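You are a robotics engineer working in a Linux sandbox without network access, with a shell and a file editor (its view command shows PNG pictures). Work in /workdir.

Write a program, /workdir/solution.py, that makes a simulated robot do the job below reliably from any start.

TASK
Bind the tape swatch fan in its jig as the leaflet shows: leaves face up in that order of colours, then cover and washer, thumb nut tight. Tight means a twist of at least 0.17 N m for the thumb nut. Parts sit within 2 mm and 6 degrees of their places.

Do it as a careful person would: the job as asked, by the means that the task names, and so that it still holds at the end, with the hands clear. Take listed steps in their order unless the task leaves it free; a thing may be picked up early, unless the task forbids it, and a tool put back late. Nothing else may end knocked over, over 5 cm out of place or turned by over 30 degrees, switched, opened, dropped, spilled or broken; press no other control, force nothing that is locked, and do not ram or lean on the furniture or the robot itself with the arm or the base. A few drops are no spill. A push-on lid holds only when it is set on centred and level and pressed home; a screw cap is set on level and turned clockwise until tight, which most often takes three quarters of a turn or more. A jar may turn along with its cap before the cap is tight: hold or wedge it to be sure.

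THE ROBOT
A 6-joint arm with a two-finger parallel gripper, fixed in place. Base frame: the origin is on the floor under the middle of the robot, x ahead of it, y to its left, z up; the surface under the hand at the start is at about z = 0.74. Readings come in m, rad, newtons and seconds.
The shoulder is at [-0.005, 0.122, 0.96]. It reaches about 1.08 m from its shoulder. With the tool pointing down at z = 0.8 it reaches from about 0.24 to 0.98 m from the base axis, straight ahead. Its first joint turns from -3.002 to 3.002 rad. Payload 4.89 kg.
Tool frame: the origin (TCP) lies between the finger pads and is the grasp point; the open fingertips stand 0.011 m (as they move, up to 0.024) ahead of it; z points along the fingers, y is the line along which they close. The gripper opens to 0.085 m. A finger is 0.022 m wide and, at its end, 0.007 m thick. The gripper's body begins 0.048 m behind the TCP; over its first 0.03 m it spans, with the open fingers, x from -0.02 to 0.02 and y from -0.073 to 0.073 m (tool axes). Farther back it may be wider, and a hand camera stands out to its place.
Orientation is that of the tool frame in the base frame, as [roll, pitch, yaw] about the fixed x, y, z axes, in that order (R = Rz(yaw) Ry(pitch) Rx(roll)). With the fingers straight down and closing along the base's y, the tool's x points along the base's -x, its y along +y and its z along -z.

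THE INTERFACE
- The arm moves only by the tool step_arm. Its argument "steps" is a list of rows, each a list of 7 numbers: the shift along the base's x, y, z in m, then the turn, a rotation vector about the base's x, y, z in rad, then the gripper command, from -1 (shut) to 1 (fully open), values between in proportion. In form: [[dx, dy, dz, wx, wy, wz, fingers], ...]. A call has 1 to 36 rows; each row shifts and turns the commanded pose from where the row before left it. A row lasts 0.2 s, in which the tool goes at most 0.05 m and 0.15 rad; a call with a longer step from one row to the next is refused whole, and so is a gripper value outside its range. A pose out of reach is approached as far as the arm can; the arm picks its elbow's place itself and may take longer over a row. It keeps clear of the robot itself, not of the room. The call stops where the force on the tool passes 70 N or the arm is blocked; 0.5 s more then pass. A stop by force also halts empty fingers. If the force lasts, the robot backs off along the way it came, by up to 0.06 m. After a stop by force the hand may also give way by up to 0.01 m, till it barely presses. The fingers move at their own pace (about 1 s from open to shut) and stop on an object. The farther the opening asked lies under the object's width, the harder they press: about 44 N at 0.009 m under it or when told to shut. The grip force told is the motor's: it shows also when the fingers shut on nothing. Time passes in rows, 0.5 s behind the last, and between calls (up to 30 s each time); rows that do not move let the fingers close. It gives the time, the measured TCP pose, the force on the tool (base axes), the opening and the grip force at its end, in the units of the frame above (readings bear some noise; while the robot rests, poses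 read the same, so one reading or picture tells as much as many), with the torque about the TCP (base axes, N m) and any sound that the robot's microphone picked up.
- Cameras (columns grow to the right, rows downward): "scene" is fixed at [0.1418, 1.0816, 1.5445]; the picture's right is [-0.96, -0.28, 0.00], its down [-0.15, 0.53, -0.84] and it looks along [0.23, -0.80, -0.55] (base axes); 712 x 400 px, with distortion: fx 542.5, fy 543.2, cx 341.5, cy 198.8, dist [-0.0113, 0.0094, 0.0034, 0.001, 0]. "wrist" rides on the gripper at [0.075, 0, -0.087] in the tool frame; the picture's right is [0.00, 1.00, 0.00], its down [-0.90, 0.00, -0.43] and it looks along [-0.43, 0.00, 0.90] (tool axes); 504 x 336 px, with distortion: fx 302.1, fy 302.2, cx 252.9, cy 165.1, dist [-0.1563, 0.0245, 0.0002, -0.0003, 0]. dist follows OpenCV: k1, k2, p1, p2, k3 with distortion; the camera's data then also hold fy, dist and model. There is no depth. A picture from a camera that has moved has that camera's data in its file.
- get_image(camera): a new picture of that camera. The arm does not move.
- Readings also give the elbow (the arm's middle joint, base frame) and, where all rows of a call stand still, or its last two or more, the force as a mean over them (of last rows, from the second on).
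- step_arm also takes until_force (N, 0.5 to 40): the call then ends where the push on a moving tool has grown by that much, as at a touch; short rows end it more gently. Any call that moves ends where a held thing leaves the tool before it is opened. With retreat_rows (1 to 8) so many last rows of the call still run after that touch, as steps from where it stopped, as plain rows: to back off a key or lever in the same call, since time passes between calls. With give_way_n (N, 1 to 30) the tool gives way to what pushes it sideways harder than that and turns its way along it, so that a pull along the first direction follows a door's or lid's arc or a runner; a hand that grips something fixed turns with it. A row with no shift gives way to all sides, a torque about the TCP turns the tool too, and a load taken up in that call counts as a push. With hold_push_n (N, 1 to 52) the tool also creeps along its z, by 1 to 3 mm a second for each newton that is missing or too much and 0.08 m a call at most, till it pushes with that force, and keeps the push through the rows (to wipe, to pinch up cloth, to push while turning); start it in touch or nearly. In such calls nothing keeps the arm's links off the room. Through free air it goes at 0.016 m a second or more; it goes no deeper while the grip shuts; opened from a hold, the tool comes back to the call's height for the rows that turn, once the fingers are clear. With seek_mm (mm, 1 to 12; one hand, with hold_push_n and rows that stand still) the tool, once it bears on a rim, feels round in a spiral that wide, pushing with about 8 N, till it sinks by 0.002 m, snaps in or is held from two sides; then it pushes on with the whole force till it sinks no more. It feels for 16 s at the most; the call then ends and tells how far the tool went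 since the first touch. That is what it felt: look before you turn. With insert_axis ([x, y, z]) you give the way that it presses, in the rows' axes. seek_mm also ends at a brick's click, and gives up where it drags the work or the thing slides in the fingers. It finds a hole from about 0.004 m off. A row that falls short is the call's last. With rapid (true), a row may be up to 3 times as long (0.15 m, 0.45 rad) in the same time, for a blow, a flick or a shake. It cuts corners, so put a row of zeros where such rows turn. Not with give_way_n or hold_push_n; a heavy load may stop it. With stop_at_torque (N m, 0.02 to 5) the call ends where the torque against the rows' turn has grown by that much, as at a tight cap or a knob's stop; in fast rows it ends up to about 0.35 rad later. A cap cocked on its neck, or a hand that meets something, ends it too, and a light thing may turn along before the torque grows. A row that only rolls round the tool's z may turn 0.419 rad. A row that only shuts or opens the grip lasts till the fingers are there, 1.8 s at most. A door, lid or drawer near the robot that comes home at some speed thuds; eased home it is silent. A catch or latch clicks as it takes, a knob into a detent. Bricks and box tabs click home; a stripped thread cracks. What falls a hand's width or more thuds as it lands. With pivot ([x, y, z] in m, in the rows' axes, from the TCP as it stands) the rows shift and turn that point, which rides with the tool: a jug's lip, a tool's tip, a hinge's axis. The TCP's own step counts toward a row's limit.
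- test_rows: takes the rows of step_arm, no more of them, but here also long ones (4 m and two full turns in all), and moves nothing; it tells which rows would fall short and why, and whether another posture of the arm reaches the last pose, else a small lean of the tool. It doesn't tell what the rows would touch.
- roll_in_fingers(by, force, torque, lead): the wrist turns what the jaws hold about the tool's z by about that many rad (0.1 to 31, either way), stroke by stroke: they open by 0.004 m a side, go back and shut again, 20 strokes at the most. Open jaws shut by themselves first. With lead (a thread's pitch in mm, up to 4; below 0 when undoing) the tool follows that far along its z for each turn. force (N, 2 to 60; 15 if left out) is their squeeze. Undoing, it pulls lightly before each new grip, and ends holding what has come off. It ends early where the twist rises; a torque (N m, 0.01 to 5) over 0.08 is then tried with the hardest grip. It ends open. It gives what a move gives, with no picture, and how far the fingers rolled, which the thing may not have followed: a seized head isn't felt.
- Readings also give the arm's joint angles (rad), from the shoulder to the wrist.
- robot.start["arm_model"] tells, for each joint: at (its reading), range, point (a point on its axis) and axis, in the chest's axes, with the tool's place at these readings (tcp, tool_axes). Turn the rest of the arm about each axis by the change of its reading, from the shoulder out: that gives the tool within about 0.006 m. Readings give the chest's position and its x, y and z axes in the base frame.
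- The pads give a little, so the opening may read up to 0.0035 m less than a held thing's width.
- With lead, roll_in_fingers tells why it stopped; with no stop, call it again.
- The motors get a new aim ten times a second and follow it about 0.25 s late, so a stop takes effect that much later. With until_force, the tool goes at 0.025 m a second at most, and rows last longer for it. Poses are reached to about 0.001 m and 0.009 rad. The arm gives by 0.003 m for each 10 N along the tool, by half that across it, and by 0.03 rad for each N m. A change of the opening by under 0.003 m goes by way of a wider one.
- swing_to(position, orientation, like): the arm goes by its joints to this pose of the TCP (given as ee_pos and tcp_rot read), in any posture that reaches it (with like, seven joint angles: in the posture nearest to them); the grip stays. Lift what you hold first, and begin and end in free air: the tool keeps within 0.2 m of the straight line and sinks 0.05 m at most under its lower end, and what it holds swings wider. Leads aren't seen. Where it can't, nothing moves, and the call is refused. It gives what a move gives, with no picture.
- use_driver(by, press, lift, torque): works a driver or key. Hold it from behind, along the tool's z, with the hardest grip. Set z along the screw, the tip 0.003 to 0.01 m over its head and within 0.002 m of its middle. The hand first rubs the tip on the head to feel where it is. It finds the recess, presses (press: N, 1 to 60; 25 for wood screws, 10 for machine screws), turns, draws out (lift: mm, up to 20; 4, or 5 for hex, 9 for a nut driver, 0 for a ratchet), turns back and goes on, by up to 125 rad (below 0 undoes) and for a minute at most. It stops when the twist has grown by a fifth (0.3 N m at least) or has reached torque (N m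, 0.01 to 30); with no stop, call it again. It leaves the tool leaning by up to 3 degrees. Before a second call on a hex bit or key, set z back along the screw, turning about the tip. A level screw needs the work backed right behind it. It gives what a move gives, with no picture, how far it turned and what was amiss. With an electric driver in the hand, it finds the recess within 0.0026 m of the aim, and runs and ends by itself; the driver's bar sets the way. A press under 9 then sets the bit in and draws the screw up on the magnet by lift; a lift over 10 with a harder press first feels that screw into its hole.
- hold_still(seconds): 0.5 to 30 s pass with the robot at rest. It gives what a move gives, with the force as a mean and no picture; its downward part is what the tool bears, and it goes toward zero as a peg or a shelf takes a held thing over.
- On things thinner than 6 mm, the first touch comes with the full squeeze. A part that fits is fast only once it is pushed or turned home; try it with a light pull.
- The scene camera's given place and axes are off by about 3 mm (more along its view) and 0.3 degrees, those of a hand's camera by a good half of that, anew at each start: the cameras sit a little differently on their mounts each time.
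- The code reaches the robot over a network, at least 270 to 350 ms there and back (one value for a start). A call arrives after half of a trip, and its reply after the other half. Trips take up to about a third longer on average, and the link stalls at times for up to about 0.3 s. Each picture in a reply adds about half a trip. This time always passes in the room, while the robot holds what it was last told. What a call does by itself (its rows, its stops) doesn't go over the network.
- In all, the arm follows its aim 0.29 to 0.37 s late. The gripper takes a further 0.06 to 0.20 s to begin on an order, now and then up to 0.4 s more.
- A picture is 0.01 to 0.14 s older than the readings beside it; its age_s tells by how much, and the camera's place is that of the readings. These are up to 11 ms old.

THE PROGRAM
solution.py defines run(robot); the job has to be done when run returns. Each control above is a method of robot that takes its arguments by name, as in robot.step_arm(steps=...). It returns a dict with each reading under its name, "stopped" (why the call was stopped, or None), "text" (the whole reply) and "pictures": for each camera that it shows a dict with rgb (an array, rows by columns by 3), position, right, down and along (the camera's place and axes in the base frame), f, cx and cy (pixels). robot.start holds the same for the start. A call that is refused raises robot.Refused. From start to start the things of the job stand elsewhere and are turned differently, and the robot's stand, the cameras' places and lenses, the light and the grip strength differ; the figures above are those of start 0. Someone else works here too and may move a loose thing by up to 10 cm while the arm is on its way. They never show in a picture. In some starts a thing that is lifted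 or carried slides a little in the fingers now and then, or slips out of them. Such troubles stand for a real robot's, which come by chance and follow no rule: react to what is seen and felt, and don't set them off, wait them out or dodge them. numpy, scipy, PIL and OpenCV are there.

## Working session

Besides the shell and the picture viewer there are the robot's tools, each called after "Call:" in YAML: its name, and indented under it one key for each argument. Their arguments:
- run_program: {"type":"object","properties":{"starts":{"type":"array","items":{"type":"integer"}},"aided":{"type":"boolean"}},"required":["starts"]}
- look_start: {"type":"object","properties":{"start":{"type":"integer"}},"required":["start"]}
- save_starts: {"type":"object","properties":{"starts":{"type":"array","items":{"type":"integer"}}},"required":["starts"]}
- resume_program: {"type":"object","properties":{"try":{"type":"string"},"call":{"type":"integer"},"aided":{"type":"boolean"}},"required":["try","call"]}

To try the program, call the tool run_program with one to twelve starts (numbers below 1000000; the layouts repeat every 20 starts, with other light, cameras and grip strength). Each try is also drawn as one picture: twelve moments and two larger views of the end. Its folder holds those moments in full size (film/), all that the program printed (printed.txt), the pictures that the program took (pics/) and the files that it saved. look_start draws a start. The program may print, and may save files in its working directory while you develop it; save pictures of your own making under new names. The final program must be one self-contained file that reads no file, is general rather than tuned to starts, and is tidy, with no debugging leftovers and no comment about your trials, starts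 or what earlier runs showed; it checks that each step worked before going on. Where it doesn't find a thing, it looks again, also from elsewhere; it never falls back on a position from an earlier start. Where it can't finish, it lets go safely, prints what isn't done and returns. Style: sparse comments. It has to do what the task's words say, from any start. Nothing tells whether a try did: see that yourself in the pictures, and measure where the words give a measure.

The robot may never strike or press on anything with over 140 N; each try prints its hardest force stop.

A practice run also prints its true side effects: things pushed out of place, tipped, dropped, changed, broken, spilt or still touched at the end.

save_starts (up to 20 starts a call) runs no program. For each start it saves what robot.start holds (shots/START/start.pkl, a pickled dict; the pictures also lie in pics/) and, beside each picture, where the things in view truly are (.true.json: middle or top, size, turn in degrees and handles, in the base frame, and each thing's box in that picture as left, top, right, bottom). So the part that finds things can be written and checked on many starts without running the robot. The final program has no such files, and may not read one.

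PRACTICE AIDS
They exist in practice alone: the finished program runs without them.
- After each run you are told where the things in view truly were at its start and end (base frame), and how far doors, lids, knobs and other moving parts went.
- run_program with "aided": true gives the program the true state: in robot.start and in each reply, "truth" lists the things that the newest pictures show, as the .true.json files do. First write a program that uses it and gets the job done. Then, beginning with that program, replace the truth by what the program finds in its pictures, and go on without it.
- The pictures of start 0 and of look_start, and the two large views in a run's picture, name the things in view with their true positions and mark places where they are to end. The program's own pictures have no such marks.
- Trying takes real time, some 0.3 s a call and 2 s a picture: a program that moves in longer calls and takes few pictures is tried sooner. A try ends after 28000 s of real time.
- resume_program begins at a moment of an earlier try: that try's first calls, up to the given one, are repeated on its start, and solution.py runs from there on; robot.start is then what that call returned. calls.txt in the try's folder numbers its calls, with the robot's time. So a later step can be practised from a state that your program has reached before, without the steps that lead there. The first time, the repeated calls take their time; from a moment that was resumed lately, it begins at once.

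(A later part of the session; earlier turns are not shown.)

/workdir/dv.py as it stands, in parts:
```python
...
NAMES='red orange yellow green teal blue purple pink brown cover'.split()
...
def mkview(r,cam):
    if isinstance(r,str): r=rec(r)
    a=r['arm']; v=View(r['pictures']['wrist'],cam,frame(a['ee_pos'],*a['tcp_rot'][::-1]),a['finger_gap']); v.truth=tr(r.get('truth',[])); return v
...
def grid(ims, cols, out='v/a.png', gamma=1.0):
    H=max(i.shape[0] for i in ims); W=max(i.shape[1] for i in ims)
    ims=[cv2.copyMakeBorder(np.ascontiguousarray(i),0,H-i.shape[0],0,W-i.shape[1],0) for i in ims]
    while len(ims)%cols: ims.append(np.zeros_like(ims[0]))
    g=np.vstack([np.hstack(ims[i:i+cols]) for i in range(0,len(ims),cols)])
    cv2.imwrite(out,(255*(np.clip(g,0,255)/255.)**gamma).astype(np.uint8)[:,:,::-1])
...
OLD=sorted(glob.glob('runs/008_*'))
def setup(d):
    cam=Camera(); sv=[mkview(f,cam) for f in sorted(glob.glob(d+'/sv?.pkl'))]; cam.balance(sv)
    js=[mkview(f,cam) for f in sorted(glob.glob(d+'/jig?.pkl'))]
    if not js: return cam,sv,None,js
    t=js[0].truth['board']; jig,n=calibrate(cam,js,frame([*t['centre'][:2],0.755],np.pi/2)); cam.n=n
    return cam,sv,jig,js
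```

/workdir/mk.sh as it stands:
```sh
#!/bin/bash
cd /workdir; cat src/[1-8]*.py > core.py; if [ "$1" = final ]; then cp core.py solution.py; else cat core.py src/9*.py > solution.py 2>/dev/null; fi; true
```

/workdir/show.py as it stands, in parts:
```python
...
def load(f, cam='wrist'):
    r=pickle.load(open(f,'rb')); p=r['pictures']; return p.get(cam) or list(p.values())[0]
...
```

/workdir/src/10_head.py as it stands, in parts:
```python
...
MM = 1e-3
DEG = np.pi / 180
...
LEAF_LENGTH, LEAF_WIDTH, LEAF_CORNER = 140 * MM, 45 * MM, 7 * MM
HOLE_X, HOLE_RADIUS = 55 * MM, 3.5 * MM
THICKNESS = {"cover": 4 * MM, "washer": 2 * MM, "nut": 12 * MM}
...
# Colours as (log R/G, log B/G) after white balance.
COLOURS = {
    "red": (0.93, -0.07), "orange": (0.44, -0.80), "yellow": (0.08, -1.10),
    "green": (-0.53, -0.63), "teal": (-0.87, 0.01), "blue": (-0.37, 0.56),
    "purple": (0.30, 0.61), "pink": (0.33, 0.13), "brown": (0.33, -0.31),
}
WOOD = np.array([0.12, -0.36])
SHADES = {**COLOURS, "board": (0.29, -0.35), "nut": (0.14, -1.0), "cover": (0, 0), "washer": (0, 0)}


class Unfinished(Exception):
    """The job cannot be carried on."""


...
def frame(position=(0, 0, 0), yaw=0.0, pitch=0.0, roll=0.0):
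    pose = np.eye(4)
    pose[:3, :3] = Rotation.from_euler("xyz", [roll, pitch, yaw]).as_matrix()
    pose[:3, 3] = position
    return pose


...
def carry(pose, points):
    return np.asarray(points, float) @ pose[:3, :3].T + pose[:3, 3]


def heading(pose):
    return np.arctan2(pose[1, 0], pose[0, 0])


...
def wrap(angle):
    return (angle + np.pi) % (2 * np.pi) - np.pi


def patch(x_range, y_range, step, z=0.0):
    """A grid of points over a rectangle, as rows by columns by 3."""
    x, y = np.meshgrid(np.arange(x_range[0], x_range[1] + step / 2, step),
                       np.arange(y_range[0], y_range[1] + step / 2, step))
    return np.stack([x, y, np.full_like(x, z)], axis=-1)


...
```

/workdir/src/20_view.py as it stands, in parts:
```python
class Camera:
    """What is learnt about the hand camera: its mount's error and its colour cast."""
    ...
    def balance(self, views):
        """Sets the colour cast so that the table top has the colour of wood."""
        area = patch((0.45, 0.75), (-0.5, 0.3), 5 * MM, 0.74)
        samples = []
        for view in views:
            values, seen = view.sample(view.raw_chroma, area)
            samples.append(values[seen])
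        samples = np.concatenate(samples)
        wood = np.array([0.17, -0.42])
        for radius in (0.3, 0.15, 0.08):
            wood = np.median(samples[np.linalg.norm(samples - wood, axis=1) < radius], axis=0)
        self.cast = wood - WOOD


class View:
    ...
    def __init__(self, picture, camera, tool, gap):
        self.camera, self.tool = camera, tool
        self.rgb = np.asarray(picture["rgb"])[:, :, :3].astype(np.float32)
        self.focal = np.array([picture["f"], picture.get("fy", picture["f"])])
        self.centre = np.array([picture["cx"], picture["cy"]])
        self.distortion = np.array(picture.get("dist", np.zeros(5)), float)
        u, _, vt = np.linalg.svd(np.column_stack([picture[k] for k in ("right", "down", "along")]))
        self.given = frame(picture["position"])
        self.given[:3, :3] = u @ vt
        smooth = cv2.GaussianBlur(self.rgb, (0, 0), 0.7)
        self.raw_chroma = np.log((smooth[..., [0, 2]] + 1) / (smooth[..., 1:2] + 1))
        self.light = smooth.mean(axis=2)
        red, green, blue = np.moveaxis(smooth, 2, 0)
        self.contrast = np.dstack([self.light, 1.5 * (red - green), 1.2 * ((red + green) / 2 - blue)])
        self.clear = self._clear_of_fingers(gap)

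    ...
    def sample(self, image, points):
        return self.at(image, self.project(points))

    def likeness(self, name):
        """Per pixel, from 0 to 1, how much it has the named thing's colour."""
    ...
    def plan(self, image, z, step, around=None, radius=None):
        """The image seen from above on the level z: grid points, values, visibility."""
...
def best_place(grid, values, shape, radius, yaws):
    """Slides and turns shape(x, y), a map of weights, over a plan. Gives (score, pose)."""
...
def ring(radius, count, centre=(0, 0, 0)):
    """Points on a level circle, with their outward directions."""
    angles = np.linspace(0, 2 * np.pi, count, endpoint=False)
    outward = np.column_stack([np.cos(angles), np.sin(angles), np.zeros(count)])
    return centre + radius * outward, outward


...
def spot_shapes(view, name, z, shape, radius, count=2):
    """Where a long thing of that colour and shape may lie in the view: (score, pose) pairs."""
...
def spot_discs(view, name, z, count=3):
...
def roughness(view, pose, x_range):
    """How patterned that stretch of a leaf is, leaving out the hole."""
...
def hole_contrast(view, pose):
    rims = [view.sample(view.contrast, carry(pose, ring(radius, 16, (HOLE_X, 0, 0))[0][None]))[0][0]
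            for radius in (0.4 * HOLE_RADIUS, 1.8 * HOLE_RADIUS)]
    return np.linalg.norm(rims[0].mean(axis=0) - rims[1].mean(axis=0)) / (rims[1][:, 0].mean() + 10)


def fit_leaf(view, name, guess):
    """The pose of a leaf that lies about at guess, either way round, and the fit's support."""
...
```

View /workdir/v/a.png

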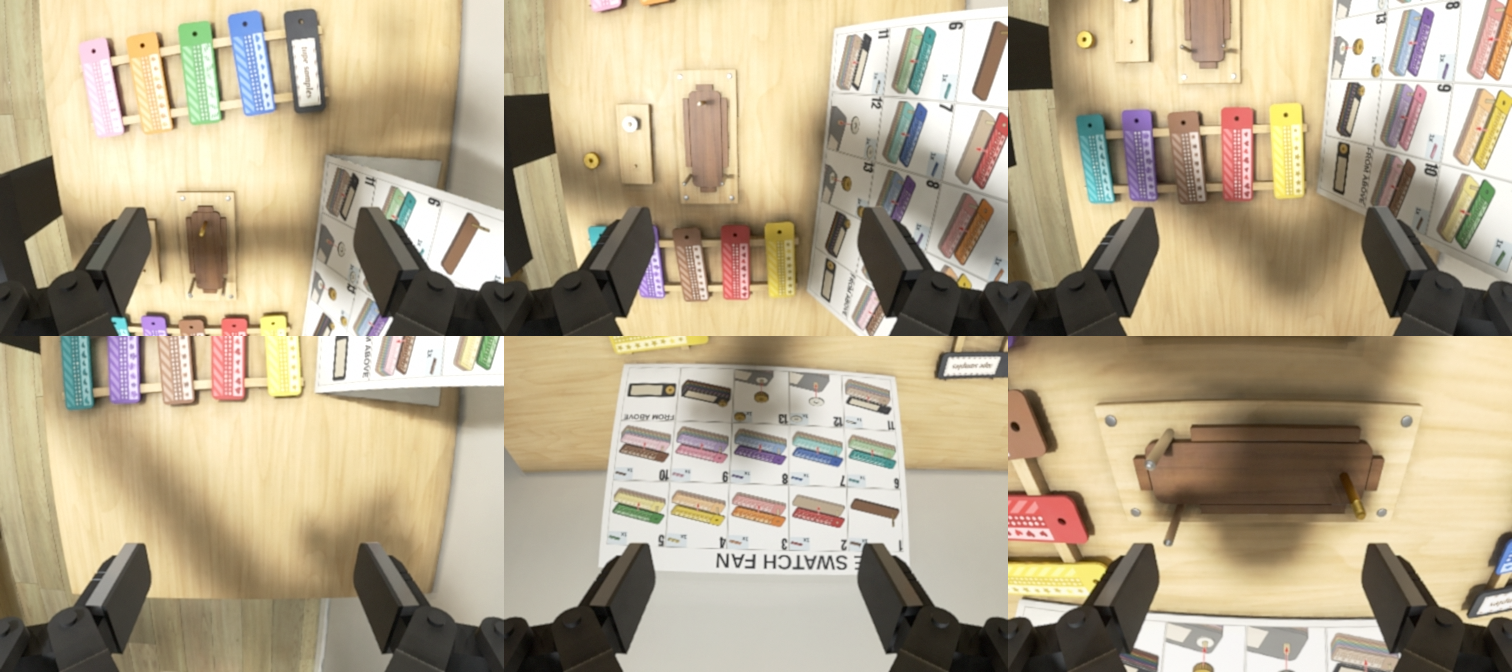

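```bash
cd /workdir; sed -i 's/HOLE_X, HOLE_RADIUS = 55 \* MM/HOLE_X, HOLE_RADIUS = 54.1 * MM/' src/10_head.py; ./mk.sh
cat > t3.py <<'EOF'
from dv import *
for d in sorted(glob.glob('runs/010_*')):
    cam=Camera(); sv=[mkview(f,cam) for f in sorted(glob.glob(d+'/sv?.pkl'))]; cam.balance(sv)
    T={}
    for v in sv: T.update(v.truth)
    t0=time.time(); line=[]
    for n in NAMES:
        sp=sorted([s for v in sv for s in spot_shapes(v,n,0.755,leaf_shape,0.085)],key=lambda s:-s[0])
        c=np.array(T[n]['centre'][:2]); e=[np.linalg.norm(s[1][:2,3]-c) for s in sp]
        good=[s[0] for s,x in zip(sp,e) if x<0.015]; bad=[s[0] for s,x in zip(sp,e) if x>0.04]
        line.append(f"{n[:3]} {max(good+[0]):.2f}/{max(bad+[0]):.2f}")
    print(d[-7:],' '.join(line),round(time.time()-t0,1))
    line=[]
    sp=sorted([s for v in sv for s in spot_shapes(v,'board',0.755,nest_shape,0.09)],key=lambda s:-s[0])
    c=np.array(T['board']['centre'][:2]); e=[np.linalg.norm(s[1][:2,3]-c) for s in sp]
    print('   jig',[(round(s[0],2),round(x*1e3),round(heading(s[1])/DEG)) for s,x in zip(sp,e)][:5])
    for n,z in(('washer',0.764),('nut',0.752)):
        sp=sorted([s for v in sv for s in spot_discs(v,n,z)],key=lambda s:-s[0])
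        c=np.array(T[n]['centre'][:2]); e=[np.linalg.norm(s[1][:2,3]-c) for s in sp]
        print('   ',n,[(round(s[0],2),round(x*1e3)) for s,x in zip(sp,e)][:6])
EOF
python3 t3.py
```

```text
start20 red 0.84/0.42 ora 0.00/0.62 yel 0.58/0.30 gre 0.68/0.45 tea 0.81/0.22 blu 0.67/0.19 pur 0.82/0.51 pin 0.47/0.36 bro 0.75/0.51 cov 0.86/0.72 19.7
   jig [(0.73, 3, 90), (0.42, 52, 78), (0.38, 249, 93), (0.38, 209, 90), (0.34, 434, 81)]
    washer [(0.99, 1), (0.43, 427), (0.38, 399), (0.36, 262), (0.34, 198), (0.33, 293)]
    nut [(0.99, 1), (0.98, 1), (0.54, 636), (0.37, 385), (0.34, 628), (0.27, 188)]
start21 red 0.80/0.08 ora 0.50/0.46 yel 0.60/0.09 gre 0.84/0.00 tea 0.86/0.11 blu 0.88/0.00 pur 0.88/0.13 pin 0.91/0.05 bro 0.76/0.55 cov 0.85/0.61 16.5
   jig [(0.77, 4, 90), (0.77, 4, 90), (0.45, 262, -84), (0.45, 262, -84), (0.43, 262, 90)]
    washer [(0.99, 2), (0.99, 1), (0.94, 2), (0.82, 452), (0.35, 192), (0.3, 286)]
    nut [(1.0, 2), (0.96, 2), (0.96, 3), (0.57, 353), (0.28, 406), (0.25, 422)]
start22 red 0.85/0.54 ora 0.51/0.43 yel 0.61/0.00 gre 0.83/0.55 tea 0.79/0.24 blu 0.88/0.21 pur 0.85/0.12 pin 0.89/0.37 bro 0.73/0.54 cov 0.87/0.56 16.7
   jig [(0.87, 6, 90), (0.77, 3, 90), (0.46, 270, 69), (0.43, 7, 90), (0.36, 277, 123)]
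    washer [(0.97, 4), (0.42, 405), (0.29, 209), (0.26, 327), (0.25, 603), (0.24, 554)]
    nut [(0.97, 3), (0.61, 627), (0.48, 10), (0.39, 376), (0.36, 219), (0.35, 386)]
start23 red 0.84/0.27 ora 0.33/0.60 yel 0.64/0.15 gre 0.85/0.03 tea 0.79/0.21 blu 0.84/0.25 pur 0.85/0.23 pin 0.75/0.47 bro 0.74/0.53 cov 0.58/0.75 17.1
   jig [(0.53, 4, 90), (0.46, 226, 87), (0.35, 235, 72), (0.34, 292, -75), (0.33, 436, -30)]
    washer [(0.99, 3), (0.74, 227), (0.68, 132), (0.41, 155), (0.39, 3), (0.37, 420)]
    nut [(0.97, 3), (0.46, 404), (0.34, 440), (0.33, 443), (0.3, 364), (0.3, 7)]
start24 red 0.82/0.21 ora 0.47/0.66 yel 0.62/0.08 gre 0.86/0.00 tea 0.82/0.16 blu 0.82/0.10 pur 0.84/0.19 pin 0.89/0.06 bro 0.85/0.64 cov 0.75/0.58 16.8
   jig [(0.61, 6, 90), (0.53, 210, 87), (0.53, 210, 87), (0.51, 2, 90), (0.41, 216, -78)]
    washer [(0.96, 6), (0.9, 4), (0.83, 466), (0.63, 1), (0.62, 327), (0.28, 288)]
    nut [(0.96, 6), (0.54, 5), (0.5, 398), (0.33, 439), (0.31, 403), (0.23, 230)]
start25 red 0.85/0.04 ora 0.50/0.60 yel 0.63/0.36 gre 0.88/0.09 tea 0.86/0.34 blu 0.90/0.31 pur 0.88/0.05 pin 0.85/0.41 bro 0.79/0.52 cov 0.88/0.74 19.5
   jig [(0.85, 3, 90), (0.83, 8, 90), (0.83, 8, 90), (0.8, 5, 90), (0.48, 213, 96)]
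    washer [(0.98, 5), (0.97, 3), (0.75, 1), (0.43, 338), (0.35, 181), (0.35, 323)]
    nut [(0.97, 4), (0.96, 5), (0.42, 286), (0.35, 272), (0.3, 309), (0.29, 346)]
start26 red 0.82/0.18 ora 0.48/0.51 yel 0.62/0.15 gre 0.82/0.00 tea 0.78/0.19 blu 0.83/0.23 pur 0.89/0.24 pin 0.64/0.45 bro 0.73/0.51 cov 0.64/0.68 17.8
   jig [(0.59, 7, 90), (0.57, 4, 90), (0.5, 247, 90), (0.38, 273, -51), (0.37, 482, -108)]
    washer [(0.97, 3), (0.66, 216), (0.65, 141), (0.62, 122), (0.59, 6), (0.51, 139)]
    nut [(0.99, 6), (0.46, 722), (0.37, 411), (0.29, 169), (0.27, 464), (0.24, 454)]
start27 red 0.86/0.53 ora 0.47/0.48 yel 0.61/0.38 gre 0.75/0.58 tea 0.87/0.26 blu 0.89/0.25 pur 0.87/0.29 pin 0.78/0.40 bro 0.74/0.59 cov 0.89/0.61 18.9
   jig [(0.84, 3, 90), (0.79, 2, 90), (0.69, 5, 90), (0.48, 273, 75), (0.38, 273, 75)]
    washer [(0.99, 1), (0.39, 476), (0.33, 214), (0.29, 610), (0.28, 221), (0.28, 348)]
    nut [(1.0, 3), (0.99, 2), (0.94, 4), (0.48, 346), (0.44, 106), (0.4, 117)]
start28 red 0.87/0.15 ora 0.52/0.51 yel 0.59/0.32 gre 0.80/0.17 tea 0.78/0.30 blu 0.85/0.14 pur 0.83/0.29 pin 0.90/0.45 bro 0.78/0.53 cov 0.84/0.65 17.7
   jig [(0.86, 2, 90), (0.86, 2, 90), (0.51, 218, 84), (0.51, 218, 84), (0.49, 2, 90)]
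    washer [(0.99, 1), (0.96, 1), (0.45, 193), (0.38, 404), (0.36, 2), (0.33, 120)]
    nut [(0.98, 1), (0.91, 3), (0.42, 110), (0.32, 370), (0.31, 356), (0.3, 128)]
start29 red 0.83/0.00 ora 0.44/0.46 yel 0.62/0.10 gre 0.71/0.26 tea 0.87/0.30 blu 0.88/0.28 pur 0.83/0.24 pin 0.83/0.40 bro 0.76/0.59 cov 0.84/0.67 15.6
   jig [(0.87, 2, 90), (0.81, 2, 90), (0.75, 4, 90), (0.75, 4, 90), (0.51, 232, 96)]
    washer [(0.96, 3), (0.88, 3), (0.66, 163), (0.64, 151), (0.59, 228), (0.41, 164)]
    nut [(0.99, 3), (0.97, 3), (0.5, 123), (0.4, 117), (0.32, 181), (0.31, 394)]
```

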